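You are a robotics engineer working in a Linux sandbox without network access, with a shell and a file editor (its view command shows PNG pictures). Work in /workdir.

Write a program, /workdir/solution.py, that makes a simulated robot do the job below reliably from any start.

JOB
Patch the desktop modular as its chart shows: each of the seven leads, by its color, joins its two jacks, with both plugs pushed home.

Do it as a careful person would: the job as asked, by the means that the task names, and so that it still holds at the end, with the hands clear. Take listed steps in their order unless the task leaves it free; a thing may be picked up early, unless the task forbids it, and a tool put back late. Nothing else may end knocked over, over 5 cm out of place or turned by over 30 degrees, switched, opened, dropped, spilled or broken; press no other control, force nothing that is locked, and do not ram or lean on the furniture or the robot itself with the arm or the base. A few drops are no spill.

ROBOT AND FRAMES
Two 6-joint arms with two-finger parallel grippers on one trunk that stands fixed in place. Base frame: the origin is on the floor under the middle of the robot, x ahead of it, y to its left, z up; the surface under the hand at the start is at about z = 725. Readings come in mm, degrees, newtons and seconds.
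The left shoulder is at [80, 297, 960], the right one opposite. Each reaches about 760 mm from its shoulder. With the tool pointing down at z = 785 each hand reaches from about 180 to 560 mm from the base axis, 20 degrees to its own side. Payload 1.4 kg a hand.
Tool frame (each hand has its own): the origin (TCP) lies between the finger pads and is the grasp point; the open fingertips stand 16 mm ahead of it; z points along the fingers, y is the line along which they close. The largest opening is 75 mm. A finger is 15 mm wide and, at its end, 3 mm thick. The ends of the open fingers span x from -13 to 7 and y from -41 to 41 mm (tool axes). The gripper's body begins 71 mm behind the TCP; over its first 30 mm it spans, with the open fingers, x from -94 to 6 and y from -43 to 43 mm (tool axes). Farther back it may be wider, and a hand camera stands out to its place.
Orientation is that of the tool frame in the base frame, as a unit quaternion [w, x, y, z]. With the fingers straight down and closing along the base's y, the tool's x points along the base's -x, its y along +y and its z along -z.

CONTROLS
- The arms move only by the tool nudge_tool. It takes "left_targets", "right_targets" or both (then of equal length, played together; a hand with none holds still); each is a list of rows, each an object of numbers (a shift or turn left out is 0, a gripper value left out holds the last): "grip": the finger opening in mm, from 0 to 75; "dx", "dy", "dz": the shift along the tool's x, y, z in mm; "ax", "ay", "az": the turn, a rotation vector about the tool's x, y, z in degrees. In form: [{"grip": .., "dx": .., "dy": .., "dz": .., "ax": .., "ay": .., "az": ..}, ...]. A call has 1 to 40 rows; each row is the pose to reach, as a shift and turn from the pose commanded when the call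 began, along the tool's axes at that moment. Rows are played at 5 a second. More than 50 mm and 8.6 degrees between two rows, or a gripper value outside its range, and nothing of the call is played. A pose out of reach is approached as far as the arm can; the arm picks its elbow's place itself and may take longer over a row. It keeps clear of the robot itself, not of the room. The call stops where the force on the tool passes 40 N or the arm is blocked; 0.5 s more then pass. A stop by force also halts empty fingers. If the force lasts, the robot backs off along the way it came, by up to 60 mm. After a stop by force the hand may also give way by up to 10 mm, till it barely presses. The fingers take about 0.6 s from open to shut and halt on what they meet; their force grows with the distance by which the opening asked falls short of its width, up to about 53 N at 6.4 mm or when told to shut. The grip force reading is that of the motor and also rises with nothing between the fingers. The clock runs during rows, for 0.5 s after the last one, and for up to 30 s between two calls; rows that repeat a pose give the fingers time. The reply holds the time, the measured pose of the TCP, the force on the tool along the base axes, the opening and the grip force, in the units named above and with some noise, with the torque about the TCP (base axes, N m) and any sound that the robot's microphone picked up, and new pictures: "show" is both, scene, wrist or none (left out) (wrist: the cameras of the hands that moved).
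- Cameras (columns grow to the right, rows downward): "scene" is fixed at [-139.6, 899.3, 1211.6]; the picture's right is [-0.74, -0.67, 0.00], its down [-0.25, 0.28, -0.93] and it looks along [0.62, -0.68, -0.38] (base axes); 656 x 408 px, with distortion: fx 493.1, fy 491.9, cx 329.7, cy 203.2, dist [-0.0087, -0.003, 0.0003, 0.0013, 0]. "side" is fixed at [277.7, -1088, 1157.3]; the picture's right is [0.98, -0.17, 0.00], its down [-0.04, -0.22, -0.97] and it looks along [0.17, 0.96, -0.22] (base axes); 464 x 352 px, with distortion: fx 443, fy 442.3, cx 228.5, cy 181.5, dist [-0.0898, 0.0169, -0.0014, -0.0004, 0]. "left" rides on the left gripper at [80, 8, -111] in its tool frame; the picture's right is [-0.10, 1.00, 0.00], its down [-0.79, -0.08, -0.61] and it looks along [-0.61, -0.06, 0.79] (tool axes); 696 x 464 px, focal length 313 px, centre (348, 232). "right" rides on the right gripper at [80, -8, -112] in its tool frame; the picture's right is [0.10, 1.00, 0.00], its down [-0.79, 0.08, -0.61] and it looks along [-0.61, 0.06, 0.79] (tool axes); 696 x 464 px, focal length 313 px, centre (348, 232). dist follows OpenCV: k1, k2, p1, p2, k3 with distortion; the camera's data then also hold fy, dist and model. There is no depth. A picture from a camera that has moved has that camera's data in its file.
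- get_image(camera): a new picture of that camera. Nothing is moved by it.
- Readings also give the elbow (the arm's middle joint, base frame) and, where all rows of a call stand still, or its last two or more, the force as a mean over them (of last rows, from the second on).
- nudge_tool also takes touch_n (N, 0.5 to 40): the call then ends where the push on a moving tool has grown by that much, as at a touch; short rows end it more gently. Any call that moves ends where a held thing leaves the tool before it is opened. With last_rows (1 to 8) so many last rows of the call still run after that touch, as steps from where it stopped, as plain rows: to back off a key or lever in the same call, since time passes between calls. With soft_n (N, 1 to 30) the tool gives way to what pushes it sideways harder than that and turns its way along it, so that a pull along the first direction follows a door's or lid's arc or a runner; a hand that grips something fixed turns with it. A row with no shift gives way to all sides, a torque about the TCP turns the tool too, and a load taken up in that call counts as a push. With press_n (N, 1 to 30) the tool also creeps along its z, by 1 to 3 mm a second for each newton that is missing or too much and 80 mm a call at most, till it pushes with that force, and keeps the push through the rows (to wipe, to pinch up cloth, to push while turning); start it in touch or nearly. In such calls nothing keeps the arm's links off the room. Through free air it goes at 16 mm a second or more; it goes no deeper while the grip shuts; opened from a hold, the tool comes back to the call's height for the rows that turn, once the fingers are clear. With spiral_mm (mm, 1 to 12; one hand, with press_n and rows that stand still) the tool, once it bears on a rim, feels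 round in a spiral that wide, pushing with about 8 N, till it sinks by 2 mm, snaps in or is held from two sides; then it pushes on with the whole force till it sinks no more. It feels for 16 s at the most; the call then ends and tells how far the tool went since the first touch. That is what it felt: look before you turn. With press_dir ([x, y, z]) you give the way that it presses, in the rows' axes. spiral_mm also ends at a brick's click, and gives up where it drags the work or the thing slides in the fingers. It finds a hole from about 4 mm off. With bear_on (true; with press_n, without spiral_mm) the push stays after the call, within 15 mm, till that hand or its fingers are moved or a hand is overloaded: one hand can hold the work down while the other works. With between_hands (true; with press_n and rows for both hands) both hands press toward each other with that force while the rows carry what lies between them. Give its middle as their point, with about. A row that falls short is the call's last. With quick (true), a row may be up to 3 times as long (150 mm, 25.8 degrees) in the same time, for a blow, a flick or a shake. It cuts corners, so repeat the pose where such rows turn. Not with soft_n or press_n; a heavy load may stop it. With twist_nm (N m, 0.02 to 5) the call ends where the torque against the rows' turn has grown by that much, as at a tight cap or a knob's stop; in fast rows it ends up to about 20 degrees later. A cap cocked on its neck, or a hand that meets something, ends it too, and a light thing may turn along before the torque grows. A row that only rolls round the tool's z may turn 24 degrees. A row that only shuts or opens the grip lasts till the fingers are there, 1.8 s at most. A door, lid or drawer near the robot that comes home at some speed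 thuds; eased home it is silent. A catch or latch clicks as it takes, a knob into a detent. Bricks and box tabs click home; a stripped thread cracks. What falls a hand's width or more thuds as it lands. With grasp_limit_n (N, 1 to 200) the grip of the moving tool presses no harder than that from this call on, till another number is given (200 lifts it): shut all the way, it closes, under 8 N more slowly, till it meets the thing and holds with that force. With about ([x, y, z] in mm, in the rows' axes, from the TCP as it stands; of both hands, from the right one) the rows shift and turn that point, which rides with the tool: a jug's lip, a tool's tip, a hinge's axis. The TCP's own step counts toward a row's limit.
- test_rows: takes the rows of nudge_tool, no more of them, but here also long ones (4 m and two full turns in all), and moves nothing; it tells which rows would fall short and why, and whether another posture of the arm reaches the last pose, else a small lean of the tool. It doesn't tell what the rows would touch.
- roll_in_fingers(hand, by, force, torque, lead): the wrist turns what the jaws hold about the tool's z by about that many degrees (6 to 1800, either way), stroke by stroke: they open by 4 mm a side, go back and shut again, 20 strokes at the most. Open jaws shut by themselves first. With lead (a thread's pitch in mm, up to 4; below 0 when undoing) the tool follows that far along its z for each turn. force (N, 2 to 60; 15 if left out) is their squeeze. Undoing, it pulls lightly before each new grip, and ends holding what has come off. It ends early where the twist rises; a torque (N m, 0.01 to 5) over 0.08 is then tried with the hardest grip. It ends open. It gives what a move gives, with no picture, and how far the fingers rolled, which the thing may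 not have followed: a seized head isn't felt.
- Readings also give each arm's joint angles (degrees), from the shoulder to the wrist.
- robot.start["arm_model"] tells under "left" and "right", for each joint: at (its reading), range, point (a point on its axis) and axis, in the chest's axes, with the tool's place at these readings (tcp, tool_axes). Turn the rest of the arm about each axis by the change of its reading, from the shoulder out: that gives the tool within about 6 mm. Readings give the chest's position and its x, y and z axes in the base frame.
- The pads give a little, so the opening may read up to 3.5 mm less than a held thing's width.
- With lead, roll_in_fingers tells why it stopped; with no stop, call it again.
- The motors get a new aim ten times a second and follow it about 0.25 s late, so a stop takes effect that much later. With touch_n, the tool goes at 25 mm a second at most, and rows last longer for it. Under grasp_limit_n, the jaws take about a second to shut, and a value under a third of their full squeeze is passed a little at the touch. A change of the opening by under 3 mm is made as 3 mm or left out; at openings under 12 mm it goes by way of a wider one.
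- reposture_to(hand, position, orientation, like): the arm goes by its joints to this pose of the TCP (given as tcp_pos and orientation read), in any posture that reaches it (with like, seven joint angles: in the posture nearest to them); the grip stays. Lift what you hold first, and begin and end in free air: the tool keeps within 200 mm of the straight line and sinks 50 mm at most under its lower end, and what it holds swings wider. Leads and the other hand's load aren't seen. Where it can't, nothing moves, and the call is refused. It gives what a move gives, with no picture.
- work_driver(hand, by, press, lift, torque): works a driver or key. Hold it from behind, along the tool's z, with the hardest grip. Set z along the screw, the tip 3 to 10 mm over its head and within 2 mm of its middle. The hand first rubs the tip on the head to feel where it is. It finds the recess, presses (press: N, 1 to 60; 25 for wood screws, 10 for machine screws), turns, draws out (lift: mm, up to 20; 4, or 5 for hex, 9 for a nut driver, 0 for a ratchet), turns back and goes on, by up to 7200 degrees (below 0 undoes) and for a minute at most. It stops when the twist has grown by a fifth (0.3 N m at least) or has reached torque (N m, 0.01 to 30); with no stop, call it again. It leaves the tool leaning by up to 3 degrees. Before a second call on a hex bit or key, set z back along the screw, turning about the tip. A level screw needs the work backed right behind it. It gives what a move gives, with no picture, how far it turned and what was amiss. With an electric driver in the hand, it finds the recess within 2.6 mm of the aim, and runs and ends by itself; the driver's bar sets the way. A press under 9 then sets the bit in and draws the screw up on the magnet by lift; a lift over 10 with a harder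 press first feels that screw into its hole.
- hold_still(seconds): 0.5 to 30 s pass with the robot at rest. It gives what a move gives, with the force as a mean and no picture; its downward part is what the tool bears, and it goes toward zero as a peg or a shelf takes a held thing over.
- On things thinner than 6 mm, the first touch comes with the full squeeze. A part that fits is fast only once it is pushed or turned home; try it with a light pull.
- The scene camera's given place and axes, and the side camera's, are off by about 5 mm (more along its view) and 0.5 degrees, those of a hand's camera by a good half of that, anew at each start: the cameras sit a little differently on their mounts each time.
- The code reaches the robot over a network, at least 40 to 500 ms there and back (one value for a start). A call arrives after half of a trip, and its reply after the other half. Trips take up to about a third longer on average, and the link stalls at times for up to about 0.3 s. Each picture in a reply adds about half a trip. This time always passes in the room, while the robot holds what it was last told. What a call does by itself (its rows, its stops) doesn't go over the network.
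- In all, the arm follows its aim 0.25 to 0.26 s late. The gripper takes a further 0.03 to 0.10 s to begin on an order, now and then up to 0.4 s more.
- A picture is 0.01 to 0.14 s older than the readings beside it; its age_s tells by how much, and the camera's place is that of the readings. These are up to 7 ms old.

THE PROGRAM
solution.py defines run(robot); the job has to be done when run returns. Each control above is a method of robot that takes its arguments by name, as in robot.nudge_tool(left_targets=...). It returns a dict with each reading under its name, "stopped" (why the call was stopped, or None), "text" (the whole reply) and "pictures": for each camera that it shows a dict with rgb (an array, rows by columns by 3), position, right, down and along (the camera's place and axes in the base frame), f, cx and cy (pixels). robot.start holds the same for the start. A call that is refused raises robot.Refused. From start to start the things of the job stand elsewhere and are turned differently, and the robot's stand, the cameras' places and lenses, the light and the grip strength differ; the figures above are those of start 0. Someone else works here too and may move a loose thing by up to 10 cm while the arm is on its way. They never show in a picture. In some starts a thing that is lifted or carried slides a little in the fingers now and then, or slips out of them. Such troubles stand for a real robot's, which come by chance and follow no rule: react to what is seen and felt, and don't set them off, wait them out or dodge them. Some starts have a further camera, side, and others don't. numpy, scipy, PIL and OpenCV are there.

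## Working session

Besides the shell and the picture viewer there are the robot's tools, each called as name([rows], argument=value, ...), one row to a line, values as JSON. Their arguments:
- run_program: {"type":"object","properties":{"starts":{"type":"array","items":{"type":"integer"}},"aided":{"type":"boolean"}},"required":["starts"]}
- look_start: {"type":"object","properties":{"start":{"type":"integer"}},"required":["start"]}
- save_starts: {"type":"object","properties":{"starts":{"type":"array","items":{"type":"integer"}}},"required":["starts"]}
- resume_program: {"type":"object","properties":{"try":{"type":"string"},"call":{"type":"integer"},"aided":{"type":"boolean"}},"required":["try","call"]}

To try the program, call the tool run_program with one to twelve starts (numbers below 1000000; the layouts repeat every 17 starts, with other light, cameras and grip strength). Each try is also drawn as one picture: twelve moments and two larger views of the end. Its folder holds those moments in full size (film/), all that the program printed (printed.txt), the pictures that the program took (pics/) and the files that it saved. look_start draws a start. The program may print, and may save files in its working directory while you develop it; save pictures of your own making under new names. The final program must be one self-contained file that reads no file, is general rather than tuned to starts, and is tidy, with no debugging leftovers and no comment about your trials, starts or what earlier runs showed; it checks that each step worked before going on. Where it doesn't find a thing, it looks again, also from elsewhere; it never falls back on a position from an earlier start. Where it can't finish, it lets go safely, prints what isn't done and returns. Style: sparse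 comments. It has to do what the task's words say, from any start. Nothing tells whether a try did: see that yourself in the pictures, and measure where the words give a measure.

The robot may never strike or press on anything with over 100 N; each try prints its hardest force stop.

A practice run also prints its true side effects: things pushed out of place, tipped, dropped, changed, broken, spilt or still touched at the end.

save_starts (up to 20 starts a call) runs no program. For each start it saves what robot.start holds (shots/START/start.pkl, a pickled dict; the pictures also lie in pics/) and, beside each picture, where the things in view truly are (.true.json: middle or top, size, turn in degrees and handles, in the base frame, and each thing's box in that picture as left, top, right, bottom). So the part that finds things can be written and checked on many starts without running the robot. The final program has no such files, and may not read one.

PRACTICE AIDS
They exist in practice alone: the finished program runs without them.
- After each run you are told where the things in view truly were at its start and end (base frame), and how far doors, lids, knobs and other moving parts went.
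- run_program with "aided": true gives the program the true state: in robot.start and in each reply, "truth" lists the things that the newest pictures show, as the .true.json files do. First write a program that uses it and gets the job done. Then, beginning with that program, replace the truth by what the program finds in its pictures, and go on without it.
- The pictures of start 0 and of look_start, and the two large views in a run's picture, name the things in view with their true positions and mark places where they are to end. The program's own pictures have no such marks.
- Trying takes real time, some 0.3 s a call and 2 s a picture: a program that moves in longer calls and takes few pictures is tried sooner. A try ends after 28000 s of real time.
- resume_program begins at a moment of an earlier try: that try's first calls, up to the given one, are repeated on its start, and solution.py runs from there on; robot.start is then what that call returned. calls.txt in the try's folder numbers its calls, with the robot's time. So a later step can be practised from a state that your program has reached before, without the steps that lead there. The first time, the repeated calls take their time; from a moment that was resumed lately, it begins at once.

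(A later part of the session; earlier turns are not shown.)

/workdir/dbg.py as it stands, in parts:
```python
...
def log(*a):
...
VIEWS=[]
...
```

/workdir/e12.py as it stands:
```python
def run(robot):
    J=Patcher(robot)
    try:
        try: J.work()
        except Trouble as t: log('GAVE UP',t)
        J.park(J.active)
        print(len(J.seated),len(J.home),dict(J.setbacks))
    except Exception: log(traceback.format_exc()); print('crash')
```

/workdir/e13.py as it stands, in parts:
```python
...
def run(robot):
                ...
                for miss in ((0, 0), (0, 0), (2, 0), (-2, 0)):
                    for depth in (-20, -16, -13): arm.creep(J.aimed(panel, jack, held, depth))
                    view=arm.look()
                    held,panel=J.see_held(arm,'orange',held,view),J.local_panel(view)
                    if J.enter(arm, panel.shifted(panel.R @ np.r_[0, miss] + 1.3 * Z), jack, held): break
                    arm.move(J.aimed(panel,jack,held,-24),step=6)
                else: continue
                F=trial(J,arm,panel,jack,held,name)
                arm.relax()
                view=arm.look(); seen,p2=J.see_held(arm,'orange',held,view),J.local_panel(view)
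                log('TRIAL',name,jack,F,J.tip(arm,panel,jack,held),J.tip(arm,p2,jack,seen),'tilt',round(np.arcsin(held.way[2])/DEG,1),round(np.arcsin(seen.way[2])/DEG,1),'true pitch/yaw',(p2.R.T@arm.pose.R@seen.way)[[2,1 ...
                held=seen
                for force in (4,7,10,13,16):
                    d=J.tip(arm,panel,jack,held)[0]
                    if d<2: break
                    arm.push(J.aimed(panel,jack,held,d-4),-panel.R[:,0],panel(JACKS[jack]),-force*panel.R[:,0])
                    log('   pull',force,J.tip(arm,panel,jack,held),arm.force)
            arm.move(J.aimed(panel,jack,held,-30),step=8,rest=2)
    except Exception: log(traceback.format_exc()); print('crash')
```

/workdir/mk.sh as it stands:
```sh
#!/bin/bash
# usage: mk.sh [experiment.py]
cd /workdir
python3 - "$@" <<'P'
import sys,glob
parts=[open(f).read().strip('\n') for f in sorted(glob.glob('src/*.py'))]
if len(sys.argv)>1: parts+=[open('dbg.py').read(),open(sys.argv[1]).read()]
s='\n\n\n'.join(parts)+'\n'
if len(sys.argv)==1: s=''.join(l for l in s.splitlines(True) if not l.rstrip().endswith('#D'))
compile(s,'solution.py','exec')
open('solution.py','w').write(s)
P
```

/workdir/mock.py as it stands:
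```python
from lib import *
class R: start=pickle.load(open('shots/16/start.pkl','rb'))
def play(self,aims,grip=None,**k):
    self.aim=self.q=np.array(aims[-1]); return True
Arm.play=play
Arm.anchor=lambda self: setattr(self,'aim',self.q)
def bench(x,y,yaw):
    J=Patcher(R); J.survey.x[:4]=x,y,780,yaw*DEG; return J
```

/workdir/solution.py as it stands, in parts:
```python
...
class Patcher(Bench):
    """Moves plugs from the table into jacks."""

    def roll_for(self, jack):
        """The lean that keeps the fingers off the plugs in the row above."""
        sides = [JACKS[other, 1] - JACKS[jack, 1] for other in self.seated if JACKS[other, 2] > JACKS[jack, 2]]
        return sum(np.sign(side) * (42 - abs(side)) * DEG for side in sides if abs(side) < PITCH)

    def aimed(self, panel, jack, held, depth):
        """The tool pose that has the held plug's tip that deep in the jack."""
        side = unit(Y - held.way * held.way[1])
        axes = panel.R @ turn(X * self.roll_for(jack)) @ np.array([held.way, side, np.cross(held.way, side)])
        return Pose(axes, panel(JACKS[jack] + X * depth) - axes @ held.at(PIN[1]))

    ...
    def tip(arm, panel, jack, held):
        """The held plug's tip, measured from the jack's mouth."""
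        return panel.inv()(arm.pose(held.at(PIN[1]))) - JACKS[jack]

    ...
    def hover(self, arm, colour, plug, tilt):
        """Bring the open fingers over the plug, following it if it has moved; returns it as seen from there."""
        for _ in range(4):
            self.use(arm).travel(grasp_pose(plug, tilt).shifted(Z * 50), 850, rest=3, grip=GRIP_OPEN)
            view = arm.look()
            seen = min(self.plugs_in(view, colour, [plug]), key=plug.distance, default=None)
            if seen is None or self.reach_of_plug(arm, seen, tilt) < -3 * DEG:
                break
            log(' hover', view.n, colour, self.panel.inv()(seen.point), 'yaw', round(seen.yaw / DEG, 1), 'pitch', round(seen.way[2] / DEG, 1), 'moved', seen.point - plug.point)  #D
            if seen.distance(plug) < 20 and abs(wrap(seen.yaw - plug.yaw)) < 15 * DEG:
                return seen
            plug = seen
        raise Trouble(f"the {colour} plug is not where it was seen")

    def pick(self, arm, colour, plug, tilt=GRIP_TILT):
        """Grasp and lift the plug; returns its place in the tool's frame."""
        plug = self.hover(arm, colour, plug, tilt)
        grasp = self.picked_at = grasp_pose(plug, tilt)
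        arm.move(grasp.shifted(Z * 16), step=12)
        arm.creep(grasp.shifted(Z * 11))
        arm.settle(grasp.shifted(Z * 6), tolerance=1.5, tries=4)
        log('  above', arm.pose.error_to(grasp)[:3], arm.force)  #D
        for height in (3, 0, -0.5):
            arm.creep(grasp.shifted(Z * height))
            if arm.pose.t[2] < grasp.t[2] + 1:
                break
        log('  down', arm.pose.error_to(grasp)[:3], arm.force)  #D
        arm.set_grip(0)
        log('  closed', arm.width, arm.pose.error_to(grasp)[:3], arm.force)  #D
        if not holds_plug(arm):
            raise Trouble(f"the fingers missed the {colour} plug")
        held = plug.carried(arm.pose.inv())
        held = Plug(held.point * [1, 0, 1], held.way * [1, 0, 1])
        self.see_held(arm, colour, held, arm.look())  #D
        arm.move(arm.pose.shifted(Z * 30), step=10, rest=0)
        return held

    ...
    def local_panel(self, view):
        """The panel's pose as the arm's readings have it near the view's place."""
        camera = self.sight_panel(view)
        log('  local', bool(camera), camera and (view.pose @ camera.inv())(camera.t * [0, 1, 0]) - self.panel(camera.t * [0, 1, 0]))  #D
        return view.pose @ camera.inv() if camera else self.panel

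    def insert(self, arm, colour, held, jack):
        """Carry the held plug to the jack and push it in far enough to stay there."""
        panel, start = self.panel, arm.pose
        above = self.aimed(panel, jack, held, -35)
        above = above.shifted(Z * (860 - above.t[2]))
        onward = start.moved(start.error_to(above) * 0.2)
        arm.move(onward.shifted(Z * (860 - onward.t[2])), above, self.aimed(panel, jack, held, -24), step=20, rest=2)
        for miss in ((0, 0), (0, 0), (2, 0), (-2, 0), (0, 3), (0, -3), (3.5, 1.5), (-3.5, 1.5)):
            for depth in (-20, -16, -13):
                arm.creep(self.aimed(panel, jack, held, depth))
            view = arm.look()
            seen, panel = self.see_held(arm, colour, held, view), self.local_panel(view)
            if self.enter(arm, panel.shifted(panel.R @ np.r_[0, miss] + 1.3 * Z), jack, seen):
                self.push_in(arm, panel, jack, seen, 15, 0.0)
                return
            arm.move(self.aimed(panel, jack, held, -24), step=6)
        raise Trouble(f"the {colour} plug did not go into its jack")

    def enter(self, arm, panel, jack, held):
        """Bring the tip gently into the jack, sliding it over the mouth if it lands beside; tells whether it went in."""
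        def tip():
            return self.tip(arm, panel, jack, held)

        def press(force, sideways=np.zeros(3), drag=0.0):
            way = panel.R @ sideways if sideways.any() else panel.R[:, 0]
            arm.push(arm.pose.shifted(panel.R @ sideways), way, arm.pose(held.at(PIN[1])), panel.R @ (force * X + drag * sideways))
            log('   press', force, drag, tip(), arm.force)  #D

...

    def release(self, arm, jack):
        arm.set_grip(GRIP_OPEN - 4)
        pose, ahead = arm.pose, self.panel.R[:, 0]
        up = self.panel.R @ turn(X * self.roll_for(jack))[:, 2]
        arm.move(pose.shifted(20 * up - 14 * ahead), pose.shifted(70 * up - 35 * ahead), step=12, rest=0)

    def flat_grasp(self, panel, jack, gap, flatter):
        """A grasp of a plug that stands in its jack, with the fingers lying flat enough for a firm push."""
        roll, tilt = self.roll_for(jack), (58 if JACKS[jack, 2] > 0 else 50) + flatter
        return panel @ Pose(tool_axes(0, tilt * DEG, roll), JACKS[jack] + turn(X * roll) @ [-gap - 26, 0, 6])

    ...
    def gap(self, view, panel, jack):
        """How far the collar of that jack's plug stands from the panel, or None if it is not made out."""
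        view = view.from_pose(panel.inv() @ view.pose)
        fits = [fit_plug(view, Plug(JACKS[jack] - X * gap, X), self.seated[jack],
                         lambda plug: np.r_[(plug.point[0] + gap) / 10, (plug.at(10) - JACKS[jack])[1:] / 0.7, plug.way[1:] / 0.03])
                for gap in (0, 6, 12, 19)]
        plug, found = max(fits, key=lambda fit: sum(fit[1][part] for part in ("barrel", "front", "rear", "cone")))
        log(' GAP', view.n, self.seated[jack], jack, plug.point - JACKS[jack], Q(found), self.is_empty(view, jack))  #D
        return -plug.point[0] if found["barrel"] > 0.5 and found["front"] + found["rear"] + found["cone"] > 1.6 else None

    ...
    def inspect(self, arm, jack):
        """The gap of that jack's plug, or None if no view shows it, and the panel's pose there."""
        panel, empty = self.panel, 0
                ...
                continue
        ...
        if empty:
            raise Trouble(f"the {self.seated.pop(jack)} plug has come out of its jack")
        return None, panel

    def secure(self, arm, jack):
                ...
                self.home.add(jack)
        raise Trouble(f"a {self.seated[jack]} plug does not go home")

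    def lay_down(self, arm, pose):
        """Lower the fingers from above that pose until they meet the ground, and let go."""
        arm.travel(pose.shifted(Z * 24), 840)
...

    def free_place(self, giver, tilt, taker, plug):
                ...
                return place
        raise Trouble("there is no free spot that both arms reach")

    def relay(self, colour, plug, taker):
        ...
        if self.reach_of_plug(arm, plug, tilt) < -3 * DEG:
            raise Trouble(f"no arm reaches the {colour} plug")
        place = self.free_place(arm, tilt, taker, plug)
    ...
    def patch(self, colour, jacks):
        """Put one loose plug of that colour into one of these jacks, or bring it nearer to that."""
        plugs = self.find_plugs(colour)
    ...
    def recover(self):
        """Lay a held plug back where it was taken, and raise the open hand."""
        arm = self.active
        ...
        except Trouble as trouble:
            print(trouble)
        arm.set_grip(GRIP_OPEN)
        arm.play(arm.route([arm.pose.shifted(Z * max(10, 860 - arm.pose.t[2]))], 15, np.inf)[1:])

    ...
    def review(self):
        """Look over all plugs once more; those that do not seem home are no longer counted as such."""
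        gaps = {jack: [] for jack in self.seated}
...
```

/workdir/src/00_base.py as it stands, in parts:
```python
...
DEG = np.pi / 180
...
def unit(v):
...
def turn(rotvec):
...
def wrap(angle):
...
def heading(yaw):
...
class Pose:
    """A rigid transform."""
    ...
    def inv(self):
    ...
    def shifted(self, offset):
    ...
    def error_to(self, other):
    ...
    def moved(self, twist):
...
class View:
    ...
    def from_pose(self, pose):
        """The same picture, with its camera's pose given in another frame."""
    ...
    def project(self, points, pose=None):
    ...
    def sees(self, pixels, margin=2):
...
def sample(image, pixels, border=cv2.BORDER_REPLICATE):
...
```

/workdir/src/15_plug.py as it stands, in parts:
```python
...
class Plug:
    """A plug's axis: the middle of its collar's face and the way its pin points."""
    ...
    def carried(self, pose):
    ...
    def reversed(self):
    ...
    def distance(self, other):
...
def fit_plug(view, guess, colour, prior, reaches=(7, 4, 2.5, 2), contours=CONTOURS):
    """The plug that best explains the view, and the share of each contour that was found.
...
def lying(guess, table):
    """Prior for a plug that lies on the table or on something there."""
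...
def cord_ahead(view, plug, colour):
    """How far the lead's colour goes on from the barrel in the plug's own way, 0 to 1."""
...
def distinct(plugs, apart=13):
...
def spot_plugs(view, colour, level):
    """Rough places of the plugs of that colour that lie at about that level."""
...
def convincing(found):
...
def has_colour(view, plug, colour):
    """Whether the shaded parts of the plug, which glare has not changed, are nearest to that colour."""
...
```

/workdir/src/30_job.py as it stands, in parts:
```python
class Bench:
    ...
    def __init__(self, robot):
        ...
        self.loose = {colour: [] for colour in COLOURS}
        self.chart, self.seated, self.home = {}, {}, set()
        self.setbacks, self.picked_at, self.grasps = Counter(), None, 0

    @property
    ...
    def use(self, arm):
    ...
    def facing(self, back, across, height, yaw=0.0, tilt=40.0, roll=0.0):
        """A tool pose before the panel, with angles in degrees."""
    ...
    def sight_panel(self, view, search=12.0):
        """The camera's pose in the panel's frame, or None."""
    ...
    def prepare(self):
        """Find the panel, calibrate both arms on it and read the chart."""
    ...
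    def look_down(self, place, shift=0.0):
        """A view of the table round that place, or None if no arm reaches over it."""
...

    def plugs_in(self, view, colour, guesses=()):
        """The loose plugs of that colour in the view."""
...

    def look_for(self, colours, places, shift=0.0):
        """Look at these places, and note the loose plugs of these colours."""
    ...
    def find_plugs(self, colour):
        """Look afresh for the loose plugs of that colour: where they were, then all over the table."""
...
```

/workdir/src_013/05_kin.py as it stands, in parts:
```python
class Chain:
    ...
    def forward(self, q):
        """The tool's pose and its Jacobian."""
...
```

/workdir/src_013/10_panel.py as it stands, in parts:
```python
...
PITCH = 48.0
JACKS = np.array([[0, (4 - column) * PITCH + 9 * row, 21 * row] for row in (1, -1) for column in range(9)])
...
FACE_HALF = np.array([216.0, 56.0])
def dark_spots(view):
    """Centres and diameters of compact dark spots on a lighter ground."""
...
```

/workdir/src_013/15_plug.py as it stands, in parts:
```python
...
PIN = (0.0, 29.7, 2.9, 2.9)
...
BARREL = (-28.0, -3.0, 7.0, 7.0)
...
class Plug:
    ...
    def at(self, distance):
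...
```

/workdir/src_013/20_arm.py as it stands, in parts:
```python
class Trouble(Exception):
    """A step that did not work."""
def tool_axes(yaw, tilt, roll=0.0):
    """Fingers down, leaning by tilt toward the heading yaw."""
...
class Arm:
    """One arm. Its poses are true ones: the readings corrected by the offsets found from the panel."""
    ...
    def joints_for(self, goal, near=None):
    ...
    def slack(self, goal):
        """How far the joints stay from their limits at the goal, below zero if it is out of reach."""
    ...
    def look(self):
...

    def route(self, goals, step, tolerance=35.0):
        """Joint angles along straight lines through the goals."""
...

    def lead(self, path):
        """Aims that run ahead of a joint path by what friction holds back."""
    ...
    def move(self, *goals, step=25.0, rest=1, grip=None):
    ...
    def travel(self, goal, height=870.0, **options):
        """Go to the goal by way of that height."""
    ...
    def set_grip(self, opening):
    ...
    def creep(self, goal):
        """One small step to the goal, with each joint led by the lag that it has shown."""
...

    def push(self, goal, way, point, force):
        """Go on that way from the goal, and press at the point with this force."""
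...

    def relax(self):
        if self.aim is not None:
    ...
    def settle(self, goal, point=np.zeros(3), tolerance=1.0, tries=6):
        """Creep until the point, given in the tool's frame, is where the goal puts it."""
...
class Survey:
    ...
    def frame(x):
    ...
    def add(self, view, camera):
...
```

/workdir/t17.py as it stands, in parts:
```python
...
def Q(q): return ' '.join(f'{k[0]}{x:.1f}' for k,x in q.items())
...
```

```bash
cd /workdir; python3 - <<'E'
s=open('src/30_job.py').read()
a=s.index('    def plugs_in('); b=s.index('    def look_for(')
s=s[:a]+'''    def is_loose(self, view, colour, plug):
        """Whether a plug seen there lies outside the case and is none of the seated ones."""
        x, y, _ = self.panel.inv()(plug.at(PIN[1]))
        seated = [self.panel(JACKS[jack] - X * out) for jack in self.seated if self.seated[jack] == colour for out in (15, 28)]
        return ((x < 8 or abs(y) > FACE_HALF[0] and x < 150) and plug.at(MIDDLE)[2] < self.table + 50
                and all(np.linalg.norm(view.project(plug.at(MIDDLE)) - view.project(place)) > 10 for place in seated))

    def plugs_in(self, view, colour, guesses=()):
        """The loose plugs of that colour in the view."""
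        fits = []
        for spot in [*spot_plugs(view, colour, self.table + 15), *guesses]:
            for guess in (spot, spot.reversed()):
                plug, found = fit_plug(view, guess, colour, lying(guess, self.table))
                cord = cord_ahead(view, plug.reversed(), colour) - cord_ahead(view, plug, colour)
                if found["barrel"] > 0.5: log('   cand', view.n, colour, self.panel.inv()(plug.point), round(plug.yaw / DEG), Q(found), round(cord, 2), has_colour(view, plug, colour))  #D
                if convincing(found) and cord > -0.15 and self.is_loose(view, colour, plug) and has_colour(view, plug, colour):
                    fits.append((sum(found.values()) + 3 * cord + 0.3 * plug.way[0], plug))
        return distinct(plug for _, plug in sorted(fits, key=lambda fit: -fit[0]))

'''+s[b:]
s=s.replace('''        self.chart, self.seated, self.home = {}, {}, set()
        self.setbacks, self.picked_at, self.grasps = Counter(), None, 0
''','''        self.chart, self.seated, self.snapped, self.home = {}, {}, set(), set()
        self.setbacks, self.picked_at, self.grasps = Counter(), None, 0
''')
open('src/30_job.py','w').write(s)

s=open('src/20_arm.py').read()
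a=s.index('    def route('); b=s.index('    def lead(')
s=s[:a]+'''    def route(self, goals, step):
        """Joint angles along straight lines through the goals, as far as the arm can follow them."""
        path, pose = [self.q], self.pose
        for goal in goals:
            twist = pose.error_to(goal)
            count = int(max(np.linalg.norm(twist[:3]) / step, np.linalg.norm(twist[3:]) / (5 * DEG))) + 1
            for part in np.arange(1, count + 1) / count:
                q, miss = self.joints_for(pose.moved(twist * part), path[-1])
                path.append(q)
            if miss > 5: log('   short', self.side, miss, goal.t, q / DEG)  #D
            pose = goal
        return np.array(path)

'''+s[b:]
a=s.index('    def push('); b=s.index('    def relax(')
s=s[:a]+'''    def push(self, goals, way, point, force):
        """Go on that way from each goal in turn, and press at the point with this force."""
        aims = []
        for goal in goals:
            q = self.joints_for(goal)[0]
            onward = self.joints_for(goal.shifted(3 * way), q)[0] - q
            wrench = np.r_[force, np.cross(point - goal.t, force)]
            spring = self.chain.forward(q + self.offset)[1].T @ wrench / self.STIFFNESS
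            spring *= min(1, self.MOST_LAG / (np.abs(spring).max() + 1e-9))
            aims += [q + self.PLAY * np.clip(onward / (0.1 * DEG), -1, 1) + spring] * 2
        return self.play(aims)

'''+s[b:]
open('src/20_arm.py','w').write(s)
E
cat > src/40_patch.py <<'E'
GRIP_OPEN = 26.0
GRIP_TILT = 35 * DEG
STEEPEST_GRIP = 41 * DEG
HELD_AT = -20.0
LOWEST_FINGER_POINT = np.array([5.0, 0, 16])
# The tip's depth beyond the jack's first spring, and the most that the collar of a plug at home seems to stand off.
CAUGHT_DEPTH = 12.0
HOME_WITHIN = 1.8
# Roll, pitch and yaw (degrees) of the sway that keeps a plug from binding in its jack.
SWAY = np.array([[4, -2, 0], [-4, 0, 2], [4, 1.5, 0], [-4, 0, -2], [0, 0, 0]])

# How a lying plug is taken: the fingers' tilt, how far behind the collar, and their turn against the plug.
Grip = namedtuple("Grip", "tilt back twist", defaults=(22.0, 0.0))


def grasp_pose(plug, grip):
    """The tool pose that takes a lying plug, with the fingertips just at the ground."""
    pitch = np.arcsin(plug.way[2])
    axes = tool_axes(plug.yaw + grip.twist, min(grip.tilt + max(pitch, pitch / 2), STEEPEST_GRIP))
    return Pose(axes, plug.at(-grip.back) - Z * 6.5 - axes @ LOWEST_FINGER_POINT)


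def hand_points(opening):
    """Points all over the outer faces of the fingers and the gripper's body, in the tool's frame."""
    heights = np.arange(16, -101, -5.0)
    fronts = np.interp(heights, [-50, -38, -26, 16], [-95, -65, -47, -8])
    widths = np.minimum(opening / 2 + 3 + 0.29 * (16 - heights), 43)
    return np.array([(x, side * width, z) for z, front, width in zip(heights, fronts, widths)
                     for x in np.linspace(front, 5, 8) for side in (-1, 0, 1)])


def holds_plug(arm):
    return 9 < arm.width < 16


class Patcher(Bench):
    """Moves plugs from the table into jacks."""

    def clearance(self, pose, opening, jacks=()):
        """How far the hand stays from the case and from the plugs in these jacks."""
        points = (self.panel.inv() @ pose)(hand_points(opening))
        room = np.max([-points[:, 0], np.abs(points[:, 1]) - FACE_HALF[0] - 10, points[:, 2] - FACE_HALF[1]], axis=0).min()
        for jack in jacks:
            off = points - JACKS[jack]
            off[:, 0] -= np.clip(off[:, 0], BARREL[0] + 5, 0)
            room = min(room, np.linalg.norm(off, axis=1).min() - BARREL[2])
        return room

    def roll_for(self, jack):
        """The lean that keeps the fingers off the plugs in the row above."""
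        sides = [JACKS[other, 1] - JACKS[jack, 1] for other in self.seated if JACKS[other, 2] > JACKS[jack, 2]]
        return sum(np.sign(side) * (42 - abs(side)) * DEG for side in sides if abs(side) < PITCH)

    def grip_for(self, jack):
        """A leaning hand needs more tilt to pass under the case's edge."""
        return Grip(min(GRIP_TILT + 0.25 * abs(self.roll_for(jack)), STEEPEST_GRIP))

    def aimed(self, panel, jack, held, depth):
        """The tool pose that has the held plug's tip that deep in the jack."""
        side = unit(Y - held.way * held.way[1])
        axes = panel.R @ turn(X * self.roll_for(jack)) @ np.array([held.way, side, np.cross(held.way, side)])
        return Pose(axes, panel(JACKS[jack] + X * depth) - axes @ held.at(PIN[1]))

    @staticmethod
    def tip(arm, panel, jack, held):
        """The held plug's tip, measured from the jack's mouth."""
        return panel.inv()(arm.pose(held.at(PIN[1]))) - JACKS[jack]

    def ease_at_jack(self, arm, jack):
        """The degrees to spare in the arm's joints for plugging that jack."""
        plug = Plug([0, 0, 0], X)
        held = plug.carried(grasp_pose(plug, self.grip_for(jack)).inv())
        poses = (self.aimed(self.panel, jack, held, 25), self.aimed(self.panel, jack, held, -25).shifted(Z * 80),
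                 self.flat_grasp(self.panel, jack, -5, 0))
        return min(map(arm.slack, poses)) / DEG

    def ease_at_plug(self, arm, plug, grip):
        """The degrees to spare in the arm's joints, or the mm round the hand, for taking that plug."""
        grasp = grasp_pose(plug, grip)
        return min(arm.slack(grasp) / DEG, arm.slack(grasp.shifted(Z * 60)) / DEG,
                   *(self.clearance(grasp.shifted(Z * height), GRIP_OPEN, self.seated) for height in (0, 25, 50)))

    def hover(self, arm, colour, plug, grip):
        """Bring the open fingers over the plug, following it if it has moved; returns it as seen from there."""
        for _ in range(4):
            self.use(arm).travel(grasp_pose(plug, grip).shifted(Z * 50), 850, rest=3, grip=GRIP_OPEN)
            view = arm.look()
            seen = min(self.plugs_in(view, colour, [plug]), key=plug.distance, default=None)
            if seen is None:
                break
            log(' hover', view.n, colour, self.panel.inv()(seen.point), 'yaw', round(seen.yaw / DEG, 1), 'pitch', round(seen.way[2] / DEG, 1), 'moved', seen.point - plug.point, 'ease', self.ease_at_plug(arm, seen, grip))  #D
            self.loose[colour] = distinct([seen] + self.loose[colour], 22)
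            if self.ease_at_plug(arm, seen, grip) < -4:
                break
            if seen.distance(plug) < 20 and abs(wrap(seen.yaw - plug.yaw)) < 15 * DEG:
                return seen
            plug = seen
        raise Trouble(f"the {colour} plug is not where it was seen")

    def pick(self, arm, colour, plug, grip):
        """Grasp and lift the plug; returns its place in the tool's frame."""
        plug = self.hover(arm, colour, plug, grip)
        grasp = self.picked_at = grasp_pose(plug, grip)
        arm.move(grasp.shifted(Z * 16), step=12)
        arm.creep(grasp.shifted(Z * 11))
        arm.settle(grasp.shifted(Z * 6), tolerance=1.5, tries=4)
        log('  above', arm.pose.error_to(grasp)[:3], arm.force)  #D
        for height in (3, 0, -0.5):
            arm.creep(grasp.shifted(Z * height))
            if arm.pose.t[2] < grasp.t[2] + 1:
                break
        log('  down', arm.pose.error_to(grasp)[:3], arm.force)  #D
        arm.set_grip(0)
        self.grasps += 1
        log('  closed', arm.width, arm.pose.error_to(grasp)[:3], arm.force)  #D
        if not 3 < arm.width < 16:
            raise Trouble(f"the fingers missed the {colour} plug")
        held = plug.carried(arm.pose.inv())
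        arm.move(arm.pose.shifted(Z * 30), step=10, rest=0)
        return Plug(held.point * [1, 0, 1], held.way * [1, 0, 1])

    @staticmethod
    def see_held(arm, colour, held, view):
        """The plug's place in the fingers, in the tool's frame. It is sought more widely where it has slid."""
        def fit(slide, pitch):
            way = turn(Y * pitch * DEG) @ held.way
            guess = Plug(held.at(HELD_AT + slide) - HELD_AT * way, way)

            def prior(plug):
                return np.r_[(plug.at(HELD_AT) - guess.at(HELD_AT)) / [1.5, 0.3, 1.5], (plug.way - way) / [2, 0.4, 2] / DEG]

            plug, found = fit_plug(view, guess, colour, prior, contours=("front", "rear", "tip"))
            return found["front"] + 2 * found["rear"] + 0.5 * found["tip"] - abs(slide) / 30 - abs(pitch) / 40, plug, found

        if not holds_plug(arm):
            raise Trouble(f"the {colour} plug has slipped in the fingers")
        view = view.from_pose(arm.mount)
        score, seen, found = fit(0, 0)
        if score < 1.6 or seen.distance(held) > 3:
            log('  search', score, seen.distance(held))  #D
            score, seen, found = max((fit(*start) for start in product(range(-9, 10, 3), range(-12, 13, 6))), key=lambda result: result[0])
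        log('  held', view.n, arm.width, 'pred', held.at(HELD_AT), held.at(30), 'seen', seen.at(HELD_AT), seen.at(30), Q(found))  #D
        return Plug(seen.point * [1, 0, 1], seen.way * [1, 0, 1])

    def local_panel(self, view):
        """The panel's pose as the arm's readings have it near the view's place."""
        camera = self.sight_panel(view)
        log('  local', bool(camera), camera and (view.pose @ camera.inv())(camera.t * [0, 1, 0]) - self.panel(camera.t * [0, 1, 0]))  #D
        return view.pose @ camera.inv() if camera else self.panel

    def check(self, arm, colour, held):
        """The panel's pose and the held plug, seen afresh."""
        view = arm.look()
        return self.local_panel(view), self.see_held(arm, colour, held, view)

    def approach(self, arm, panel, jack, held, depths):
        """Creep toward the jack, pausing where the tip strays from its axis."""
        for depth in depths:
            for _ in range(3):
                arm.creep(self.aimed(panel, jack, held, depth))
                log('   creep', depth, self.tip(arm, panel, jack, held), arm.force)  #D
                if depth >= 0 or np.linalg.norm(self.tip(arm, panel, jack, held)[1:]) < 1.5 - 0.3 * depth:
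                    break

    def insert(self, arm, colour, held, jack):
        """Carry the held plug to the jack and push it in far enough to stay there."""
        panel, start = self.panel, arm.pose
        above = self.aimed(panel, jack, held, -35)
        above = above.shifted(Z * (860 - above.t[2]))
        onward = start.moved(start.error_to(above) * 0.2)
        arm.move(onward.shifted(Z * (860 - onward.t[2])), above, self.aimed(panel, jack, held, -26), step=20, rest=2)
        panel, held = self.check(arm, colour, held)
        for miss in ((0, 0), (0, 0), (0, 0), (2, 0), (-2, 0), (0, 2.5), (0, -2.5)):
            if self.clearance(self.aimed(self.panel, jack, held, CAUGHT_DEPTH + 2), 13) < -2:
                raise Trouble(f"the {colour} plug has turned in the fingers")
            self.approach(arm, panel, jack, held, (-22, -18, -14, -10.5, -7.5))
            before = self.tip(arm, panel, jack, held)  #D
            panel, held = self.check(arm, colour, held)
            log('  NEAR', before, self.tip(arm, panel, jack, held))  #D
            if self.enter(arm, panel.shifted(panel.R @ np.r_[0, miss] + 1.0 * Z), jack, held):
                for _ in range(3):
                    self.push_in(arm, panel, jack, held, 15, CAUGHT_DEPTH + 2)
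                    before = self.tip(arm, panel, jack, held)  #D
                    panel, held = self.check(arm, colour, held)
                    log('  CAUGHT', before, self.tip(arm, panel, jack, held), (panel.R.T @ arm.pose.R @ held.way)[1:] / DEG)  #D
                    depth, *off = self.tip(arm, panel, jack, held)
                    if np.linalg.norm(off) > 3.5 or depth < 3:
                        break
                    if depth > CAUGHT_DEPTH:
                        return
            else:  #D
                log('  RIM', self.tip(arm, panel, jack, held), self.tip(arm, self.check(arm, colour, held)[0], jack, held))  #D
            arm.move(self.aimed(panel, jack, held, -26), step=6)
        raise Trouble(f"the {colour} plug did not go into its jack")

    def enter(self, arm, panel, jack, held):
        """Bring the tip gently into the jack, sliding it over the mouth if it lands beside; tells whether it went in."""
        def tip():
            return self.tip(arm, panel, jack, held)

        def press(force, sideways=np.zeros(3), drag=0.0):
            way = panel.R @ sideways if sideways.any() else panel.R[:, 0]
            arm.push([arm.pose.shifted(panel.R @ sideways)], way, arm.pose(held.at(PIN[1])), panel.R @ (force * X + drag * sideways))
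            log('   press', force, drag, tip(), arm.force)  #D

        self.approach(arm, panel, jack, held, (-5, -2.5, 0))
        press(3)
        rim, drag = min(tip()[0], 0.5), 0.5
        way = Z if tip()[2] < 1 else -Z
        for _ in range(6):
            before = tip()
            if before[0] > rim + 2 or before @ way > 2.5:
                break
            press(3, way, drag)
            drag += (tip() - before) @ way < 0.5
        for force in (3, 5, 6):
            if tip()[0] < 5 and np.linalg.norm(tip()[1:]) < 6:
                press(force)
        log('  ENTER', tip()[0] > 4, tip())  #D
        if tip()[0] > 4:
            return True
        arm.relax()
        return False

    def push_in(self, arm, panel, jack, held, most, enough=np.inf):
        """Push the held plug on with growing force, swaying it where it sticks, until it is deep enough or snaps home."""
        ahead, mouth, snaps, force, stuck = panel.R[:, 0], panel(JACKS[jack]), arm.snaps, 5.0, False
        for _ in range(30):
            depth = self.tip(arm, panel, jack, held)[0]
            goal = self.aimed(panel, jack, held, depth + 3 - 0.15 * force).shifted(-mouth)
            # The arm bends under the push and would let the tip sag.
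            sways = [panel.R @ (sway - Y * 0.08 * force) * DEG for sway in (SWAY if stuck else SWAY[-1:])]
            went = arm.push([Pose(turn(sway), mouth) @ goal for sway in sways], ahead, mouth, force * (ahead - 0.05 * Z))
            log('   home', force, stuck, self.tip(arm, panel, jack, held), arm.force, panel.R.T @ goal.error_to(arm.pose)[3:] / DEG)  #D
            reached = self.tip(arm, panel, jack, held)[0]
            stuck = reached < depth + 1.2
            force += 2.5 * stuck
            if not went or arm.snaps > snaps or reached - 0.2 * force > enough or force > most:
                break
        arm.relax()
        log('  HOME', arm.snaps > snaps, jack, force, self.tip(arm, panel, jack, held), arm.force)  #D
        if arm.snaps > snaps:
            self.snapped.add(jack)

    def release(self, arm, jack):
        arm.set_grip(GRIP_OPEN - 4)
        pose, ahead = arm.pose, self.panel.R[:, 0]
        up = self.panel.R @ turn(X * self.roll_for(jack))[:, 2]
        arm.move(pose.shifted(20 * up - 14 * ahead), pose.shifted(70 * up - 35 * ahead), step=12, rest=0)

    def flat_grasp(self, panel, jack, gap, flatter):
        """A grasp of a plug that stands in its jack, with the fingers lying flat enough for a firm push."""
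        roll, tilt = self.roll_for(jack), (58 if JACKS[jack, 2] > 0 else 50) + flatter
        return panel @ Pose(tool_axes(0, tilt * DEG, roll), JACKS[jack] + turn(X * roll) @ [-gap - 26, 0, 6])

    def push_home(self, arm, panel, jack, gap, attempt):
        """Grasp the plug anew and push it home."""
        grasp = self.flat_grasp(panel, jack, gap, 2 * attempt)
        up, ahead = panel.R @ turn(X * self.roll_for(jack))[:, 2], panel.R[:, 0]
        arm.move(grasp.shifted(70 * up - 30 * ahead), grasp.shifted(16 * up - 4 * ahead), step=14, grip=GRIP_OPEN)
        arm.settle(grasp)
        arm.set_grip(0)
        self.grasps += 1
        log('  regrasp', arm.width, arm.pose.error_to(grasp)[:3], arm.force)  #D
        if holds_plug(arm):
            self.push_in(arm, panel, jack, Plug(JACKS[jack] - X * gap, X).carried(arm.pose.inv() @ panel), 25)
        self.release(arm, jack)

    def gap(self, view, panel, jack):
        """How far the collar of that jack's plug stands from the panel, or None if it is not made out."""
        view = view.from_pose(panel.inv() @ view.pose)
        fits = [fit_plug(view, Plug(JACKS[jack] - X * gap, X), self.seated[jack],
                         lambda plug: np.r_[(plug.point[0] + gap) / 10, (plug.at(10) - JACKS[jack])[1:] / 0.7, plug.way[1:] / 0.03])
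                for gap in (0, 6, 12, 18, 24)]
        plug, found = max(fits, key=lambda fit: sum(fit[1][part] for part in ("barrel", "front", "rear", "cone")))
        log(' GAP', view.n, self.seated[jack], jack, plug.point - JACKS[jack], Q(found), self.is_empty(view, jack))  #D
        return -plug.point[0] if found["barrel"] > 0.5 and found["front"] + found["rear"] + found["cone"] > 1.6 else None

    @staticmethod
    def is_empty(view, jack):
        return any(np.linalg.norm(dark_spots(view)[:, :2] - view.project(JACKS[jack]), axis=1) < 2.5)

    def inspect(self, arm, jack):
        """The gap of that jack's plug, or None if no view shows it, and the panel's pose there."""
        panel, empty = self.panel, 0
        for back, aside, height, yaw, tilt in ((65, 0, 870, 0, 22), (75, 45, 875, -15, 30), (75, -45, 875, 15, 30), (80, 0, 870, 0, 32)):
            goal = self.facing(back, JACKS[jack, 1] + aside, height, yaw, tilt)
            if arm.slack(goal) < 0:
                continue
            self.use(arm).travel(goal, 860, rest=3, grip=60)
            view = arm.look()
            panel = self.local_panel(view)
            gap = self.gap(view, panel, jack)
            if gap is not None:
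                return gap, panel
            empty += self.is_empty(view.from_pose(panel.inv() @ view.pose), jack)
        if empty:
            self.snapped.discard(jack)
            raise Trouble(f"the {self.seated.pop(jack)} plug has come out of its jack")
        return None, panel

    def secure(self, arm, jack):
        """Push that jack's plug home, until it has been heard and is seen to be."""
        for attempt in range(5):
            gap, panel = self.inspect(arm, jack)
            if gap is not None and gap > 2 * HOME_WITHIN:
                self.snapped.discard(jack)
            flush = gap is not None and gap < HOME_WITHIN
            if jack in self.snapped and (flush or gap is None) or flush and attempt > 2:
                self.home.add(jack)
                return
            if attempt < 4:
                self.push_home(arm, panel, jack, 12 if gap is None else gap, attempt)
        raise Trouble(f"a {self.seated[jack]} plug does not go home")

    def lay_down(self, arm, pose):
        """Lower the fingers from above that pose until they meet the ground, and let go."""
        arm.travel(pose.shifted(Z * 24), 840)
        for height in range(20, -5, -4):
            arm.creep(pose.shifted(Z * height))
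            log('   lay', height, arm.pose.error_to(pose)[:3], arm.force)  #D
            if arm.pose.t[2] > pose.t[2] + height + 4.5:
                break
        arm.relax()
        arm.set_grip(GRIP_OPEN)
        arm.move(arm.pose.shifted(Z * 60), step=15)

    def free_place(self, colour, plug, giver, grip, taker):
        """A clear spot near the plug, within its cord's reach, that suits both arms; as the plug would lie there."""
        anchors = [self.panel(JACKS[jack]) for jack in self.seated if self.seated[jack] == colour]
        middle = np.clip(plug.point[1], -60, 60) if giver is not taker else plug.point[1]
        views = [self.look_down(np.array([self.panel.t[0] - back, middle, 0])) for back in (110, 190)]
        footprint = np.array([(x, y, 0) for x in np.arange(-60, 41, 2.5) for y in np.arange(-30, 31, 2.5)])
        options = []
        for back, aside, view in product(range(70, 230, 10), range(-200, 201, 20), filter(None, views)):
            place = Plug([self.panel.t[0] - back, middle + aside, self.table + 7], X)
            pixels = view.project(place.point + footprint)
            if view.sees(pixels).all() and self.panel.inv()(place.point)[0] < -80:
                colours = sample(view.smooth, pixels)
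                shades = colours / (colours.sum(1, keepdims=True) + 30)
                clutter = np.percentile(np.linalg.norm(shades - np.median(shades, axis=0), axis=1), 98)
                strain = sum(max(np.linalg.norm(place.point - anchor) - 230, 0) for anchor in anchors)
                options.append((clutter * 20 + place.distance(plug) / 300 + strain / 20, place))
        for cost, place in sorted(options, key=lambda option: option[0]):
            turned = [Plug(place.point, heading(yaw * DEG)) for yaw in (-40, 0, 40)]
            if self.ease_at_plug(giver, place, grip) > 0 and all(self.ease_at_plug(taker, other, Grip(GRIP_TILT)) > 5 for other in turned):
                log(' place', place.point, self.panel.inv()(place.point), cost)  #D
                return place
        raise Trouble("there is no free spot that both arms reach")

    def relay(self, colour, plug, taker):
        """Lay the plug where the taker can grasp it well."""
        def merit(way):
            arm, grip = way
            awkward = abs(grip.tilt - GRIP_TILT) / (10 * DEG) + (grip.back - 22) / 3 + abs(grip.twist) / (8 * DEG)
            return min(self.ease_at_plug(arm, plug, grip), 10) - awkward + 0.5 * (arm is taker)

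        grips = [Grip(tilt * DEG, back, twist * DEG) for tilt, back, twist in product((10, 22, 35, 41), (22, 33), (-15, 0, 15))]
        arm, grip = max(product(self.arms, grips), key=merit)
        log(' relay', arm.side, grip.tilt / DEG, grip.back, grip.twist / DEG, self.ease_at_plug(arm, plug, grip))  #D
        if self.ease_at_plug(arm, plug, grip) < -4:
            raise Trouble(f"no arm reaches the {colour} plug")
        place = self.free_place(colour, plug, arm, grip, taker)
        self.pick(arm, colour, plug, grip)
        self.lay_down(arm, grasp_pose(place, grip._replace(twist=0)))
        self.loose[colour] = [place] + [other for other in self.loose[colour] if other.distance(plug) > 22]

    def patch(self, colour, jacks):
        """Put one loose plug of that colour into one of these jacks, or bring it nearer to that."""
        plugs = self.find_plugs(colour)
        plugs.sort(key=lambda plug: abs(self.panel.inv()(plug.point)[1] - JACKS[jacks, 1].mean()))
        plug = plugs[self.setbacks[colour] // 2 % len(plugs)]
        spans = {jack: max(np.linalg.norm(self.panel(JACKS[jack])[:2] - other.point[:2]) for other in plugs) for jack in jacks}
        jack = max(jacks, key=lambda jack: spans[jack] if spans[jack] < 290 else -spans[jack])
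        ways = {(arm, grip): min(self.ease_at_jack(arm, jack), self.ease_at_plug(arm, plug, grip) - 2 * index, 20)
                for arm in self.arms for index, grip in enumerate((self.grip_for(jack), Grip(STEEPEST_GRIP)))}
        arm, grip = way = max(ways, key=lambda way: ways[way] + 5 * (way[0] is self.active and ways[way] > 0))
        log('PATCH', round(max(a.reply.get('clock', 0) for a in self.arms)), colour, jack, arm.side, self.panel.inv()(plug.point), round(plug.yaw / DEG), [round(r) for r in ways.values()], 'roll', round(self.roll_for(jack) / DEG))  #D
        if ways[way] <= 0:
            self.relay(colour, plug, self.arm_for(jack))
            return
        self.insert(arm, colour, self.pick(arm, colour, plug, grip), jack)
        self.loose[colour] = [other for other in plugs if other is not plug] or [plug]
        self.seated[jack] = colour
        self.release(arm, jack)
        self.secure(arm, jack)

    def arm_for(self, jack):
        return max(self.arms, key=lambda arm: min(self.ease_at_jack(arm, jack), 15) + 3 * (arm is self.active))

    def recover(self):
        """Lay a held plug back where it was taken, and raise the open hand."""
        arm = self.active
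        try:
            arm.relax()
            if holds_plug(arm) and self.carrying:
                arm.move(arm.pose.shifted(-30 * self.panel.R[:, 0]), step=10)
                self.lay_down(arm, self.picked_at)
        except Trouble as trouble:
            print(trouble)
        arm.set_grip(GRIP_OPEN)
        arm.play(arm.route([arm.pose.shifted(Z * max(10, 860 - arm.pose.t[2]) - 20 * self.panel.R[:, 0])], 15)[1:])

    def next_lead(self):
        """The colour to do next and its jacks that are not done, or None.

        A plug in the upper row is in the way of the jack below it, so that one comes first."""
        jacks = {}
        for jack, colour in self.chart.items():
            if jack not in self.home and self.setbacks[colour] < 8:
                jacks.setdefault(colour, []).append(jack)

        def empty(jack):
            return jack in self.chart and jack not in self.seated

        def urgency(colour):
            hinders = any(empty(jack) and empty(jack + 9) and self.chart[jack + 9] != colour for jack in jacks[colour])
            frees = any(empty(jack) and empty(jack - 9) for jack in jacks[colour])
            places = [abs(self.panel.inv()(plug.point)[1]) for plug in self.loose[colour]]
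            return self.setbacks[colour] // 4, hinders, colour not in self.seated.values(), not frees, min(places, default=500)

        return min(jacks.items(), key=lambda item: urgency(item[0]), default=None)

    def review(self):
        """Look over all plugs once more; those that do not seem home are no longer counted as such."""
        gaps = {jack: [] for jack in self.home}
        for across in (-140, -50, 50, 140):
            goal = self.facing(75, across, 880, 0, 26)
            arm = self.use(max(self.arms, key=lambda arm: min(arm.slack(goal), 5 * DEG) + DEG * (arm is self.active)))
            arm.travel(goal, rest=3, grip=75)
            view = arm.look()
            panel = self.local_panel(view)
            for jack in gaps:
                gap = self.gap(view, panel, jack) if abs(JACKS[jack, 1] - across) < 100 else None
                gaps[jack] += [] if gap is None else [gap]
        log('REVIEW', {jack: np.round(seen, 1).tolist() for jack, seen in gaps.items()})  #D
        self.home = {jack for jack, seen in gaps.items() if seen and np.median(seen) < HOME_WITHIN}

    def work(self):
        self.chart = self.prepare()
        reviewed = None
        for _ in range(100):
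            colour, jacks = self.next_lead() or (None, [])
            seated = [jack for jack in jacks if jack in self.seated]
            try:
                if seated:
                    self.secure(self.arm_for(seated[0]), seated[0])
                elif jacks:
                    self.patch(colour, jacks)
                elif reviewed != self.grasps:
                    reviewed = self.grasps
                    self.review()
                else:
                    return
            except Trouble as trouble:
                log('TROUBLE', trouble)  #D
                self.setbacks[colour] += 1
                self.recover()
E
python3 - <<'E'
def sub(f,a,b):
    s=open(f).read(); assert s.count(a)==1,(f,a,s.count(a)); open(f,'w').write(s.replace(a,b))
f='/workdir/src/40_patch.py'
sub(f,'''        held = plug.carried(arm.pose.inv())
        arm.move(arm.pose.shifted(Z * 30)''','''        self.carrying, held = True, plug.carried(arm.pose.inv())
        arm.move(arm.pose.shifted(Z * 30)''')
sub(f,'''    def release(self, arm, jack):
        arm.set_grip(GRIP_OPEN - 4)
''','''    def let_go(self, arm, opening=GRIP_OPEN):
        self.carrying = False
        arm.set_grip(opening)

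    def release(self, arm, jack):
        self.let_go(arm, GRIP_OPEN - 4)
''')
sub(f,'''        arm.relax()
        arm.set_grip(GRIP_OPEN)
''','''        arm.relax()
        self.let_go(arm)
''')
sub(f,'''            print(trouble)
        arm.set_grip(GRIP_OPEN)
''','''            print(trouble)
        self.let_go(arm)
''')
sub(f,'if holds_plug(arm) and self.carrying:','if self.carrying and arm.width > 3:')
sub('/workdir/src/30_job.py','self.setbacks, self.picked_at, self.grasps = Counter(), None, 0','self.setbacks, self.grasps, self.picked_at, self.carrying = Counter(), 0, None, False')
E
cat >> dbg.py <<'E'
_play=Arm.play
_J=open('joints.txt','a')
def play(self,aims,grip=None,**k):
    import sys
    q0,a0=self.q,(self.q*np.nan if self.aim is None else self.aim)
    r=_play(self,aims,grip,**k)
    print(sys._getframe(1).f_code.co_name,self.side,len(VIEWS),*np.round(np.r_[q0,a0,aims[-1],self.q]/DEG,3),file=_J,flush=True)
    return r
Arm.play=play
E
cat > t18.py <<'E'
from t17 import *
J=bench(520,195,-2); J.chart={0:'red',11:'red',9:'orange',14:'orange',1:'yellow',13:'yellow',2:'green',12:'green',3:'blue',15:'blue',5:'purple',16:'purple',6:'white',17:'white'}
for c,y in dict(orange=146,green=220,blue=294,red=368,purple=-200,white=-274,yellow=-348).items(): J.loose[c]=[Plug(J.panel([-100,y,-36]),X)]
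while J.next_lead():
    c,js=J.next_lead(); j=js[0]; plug=Plug([0,0,0],X); held=plug.carried(grasp_pose(plug,J.grip_for(j)).inv())
    t=time.time()
    print(c,j,round(J.roll_for(j)/DEG),[round(J.ease_at_jack(a,j)) for a in J.arms],[round(J.ease_at_plug(a,J.loose[c][0],J.grip_for(j))) for a in J.arms],round(J.clearance(J.aimed(J.panel,j,held,14),13),1),round(J.clearance(J.aimed(J.panel,j,held,14),22,J.seated),1),round(J.clearance(J.flat_grasp(J.panel,j,0,0),26,J.seated),1),round(time.time()-t,2)); J.seated[j]=c; J.home.add(j)
for j in (9,11,12,14,15):
    S=dict(J.seated); del J.seated[j]; held=plug.carried(grasp_pose(plug,J.grip_for(j)).inv())
    print('again',j,round(J.roll_for(j)/DEG),round(J.clearance(J.aimed(J.panel,j,held,14),13),1),round(J.clearance(J.aimed(J.panel,j,held,14),22,J.seated),1),round(J.clearance(J.flat_grasp(J.panel,j,0,0),26,J.seated),1)); J.seated=S
for x,y,yaw in ((-30,-118,-10),(-38,-128,-24),(-31,-219,-28),(-32,119,4)):
    p=Plug(J.panel([x,y,-48]),heading(yaw*DEG)); print(x,y,[round(J.ease_at_plug(J.left,p,Grip(t*DEG,b,w*DEG))) for t,b,w in ((35,22,0),(41,22,0),(41,22,15),(41,33,0),(41,33,15))])
E
python3 t18.py
```

```text
orange 9 0 [43, -57] [28, -57] 9.9 9.9 8.6 0.07
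orange 14 0 [48, -57] [28, -57] 9.9 9.9 8.6 0.04
red 0 0 [38, -57] [59, -57] 20.0 20.0 8.2 0.09
red 11 0 [39, -57] [59, -57] 9.9 9.9 8.6 0.07
green 2 0 [33, -57] [34, -57] 20.0 20.0 8.2 0.05
green 12 0 [40, -57] [34, -57] 9.9 9.9 8.6 0.05
blue 3 0 [34, -57] [45, -57] 20.0 20.0 8.2 0.07
blue 15 0 [54, 28] [45, -57] 9.9 9.9 8.6 0.06
purple 5 0 [40, -57] [58, 58] 20.0 20.0 8.2 0.04
purple 16 0 [57, 48] [58, 58] 9.9 9.9 8.6 0.03
white 6 0 [45, 12] [55, 46] 20.0 20.0 8.2 0.04
white 17 0 [53, 51] [55, 46] 9.9 9.9 8.6 0.04
yellow 1 0 [35, -57] [31, 34] 20.0 20.0 8.2 0.06
yellow 13 -12 [41, -57] [36, 31] 8.5 7.7 5.6 0.05
again 9 12 8.5 -3.0 -5.2
again 11 12 8.5 -3.0 -5.2
again 12 24 8.8 6.8 2.0
again 14 12 8.5 -3.0 -5.2
again 15 24 8.8 6.8 2.0
-30 -118 [-4, 3, 11, 14, 22]
-38 -128 [6, 8, 10, 14, 20]
-31 -219 [-1, 4, 9, 15, 20]
-32 119 [4, 13, 6, 22, 14]
```

```bash
cd /workdir
./mk.sh e12.py
```

```text
(no output)
```

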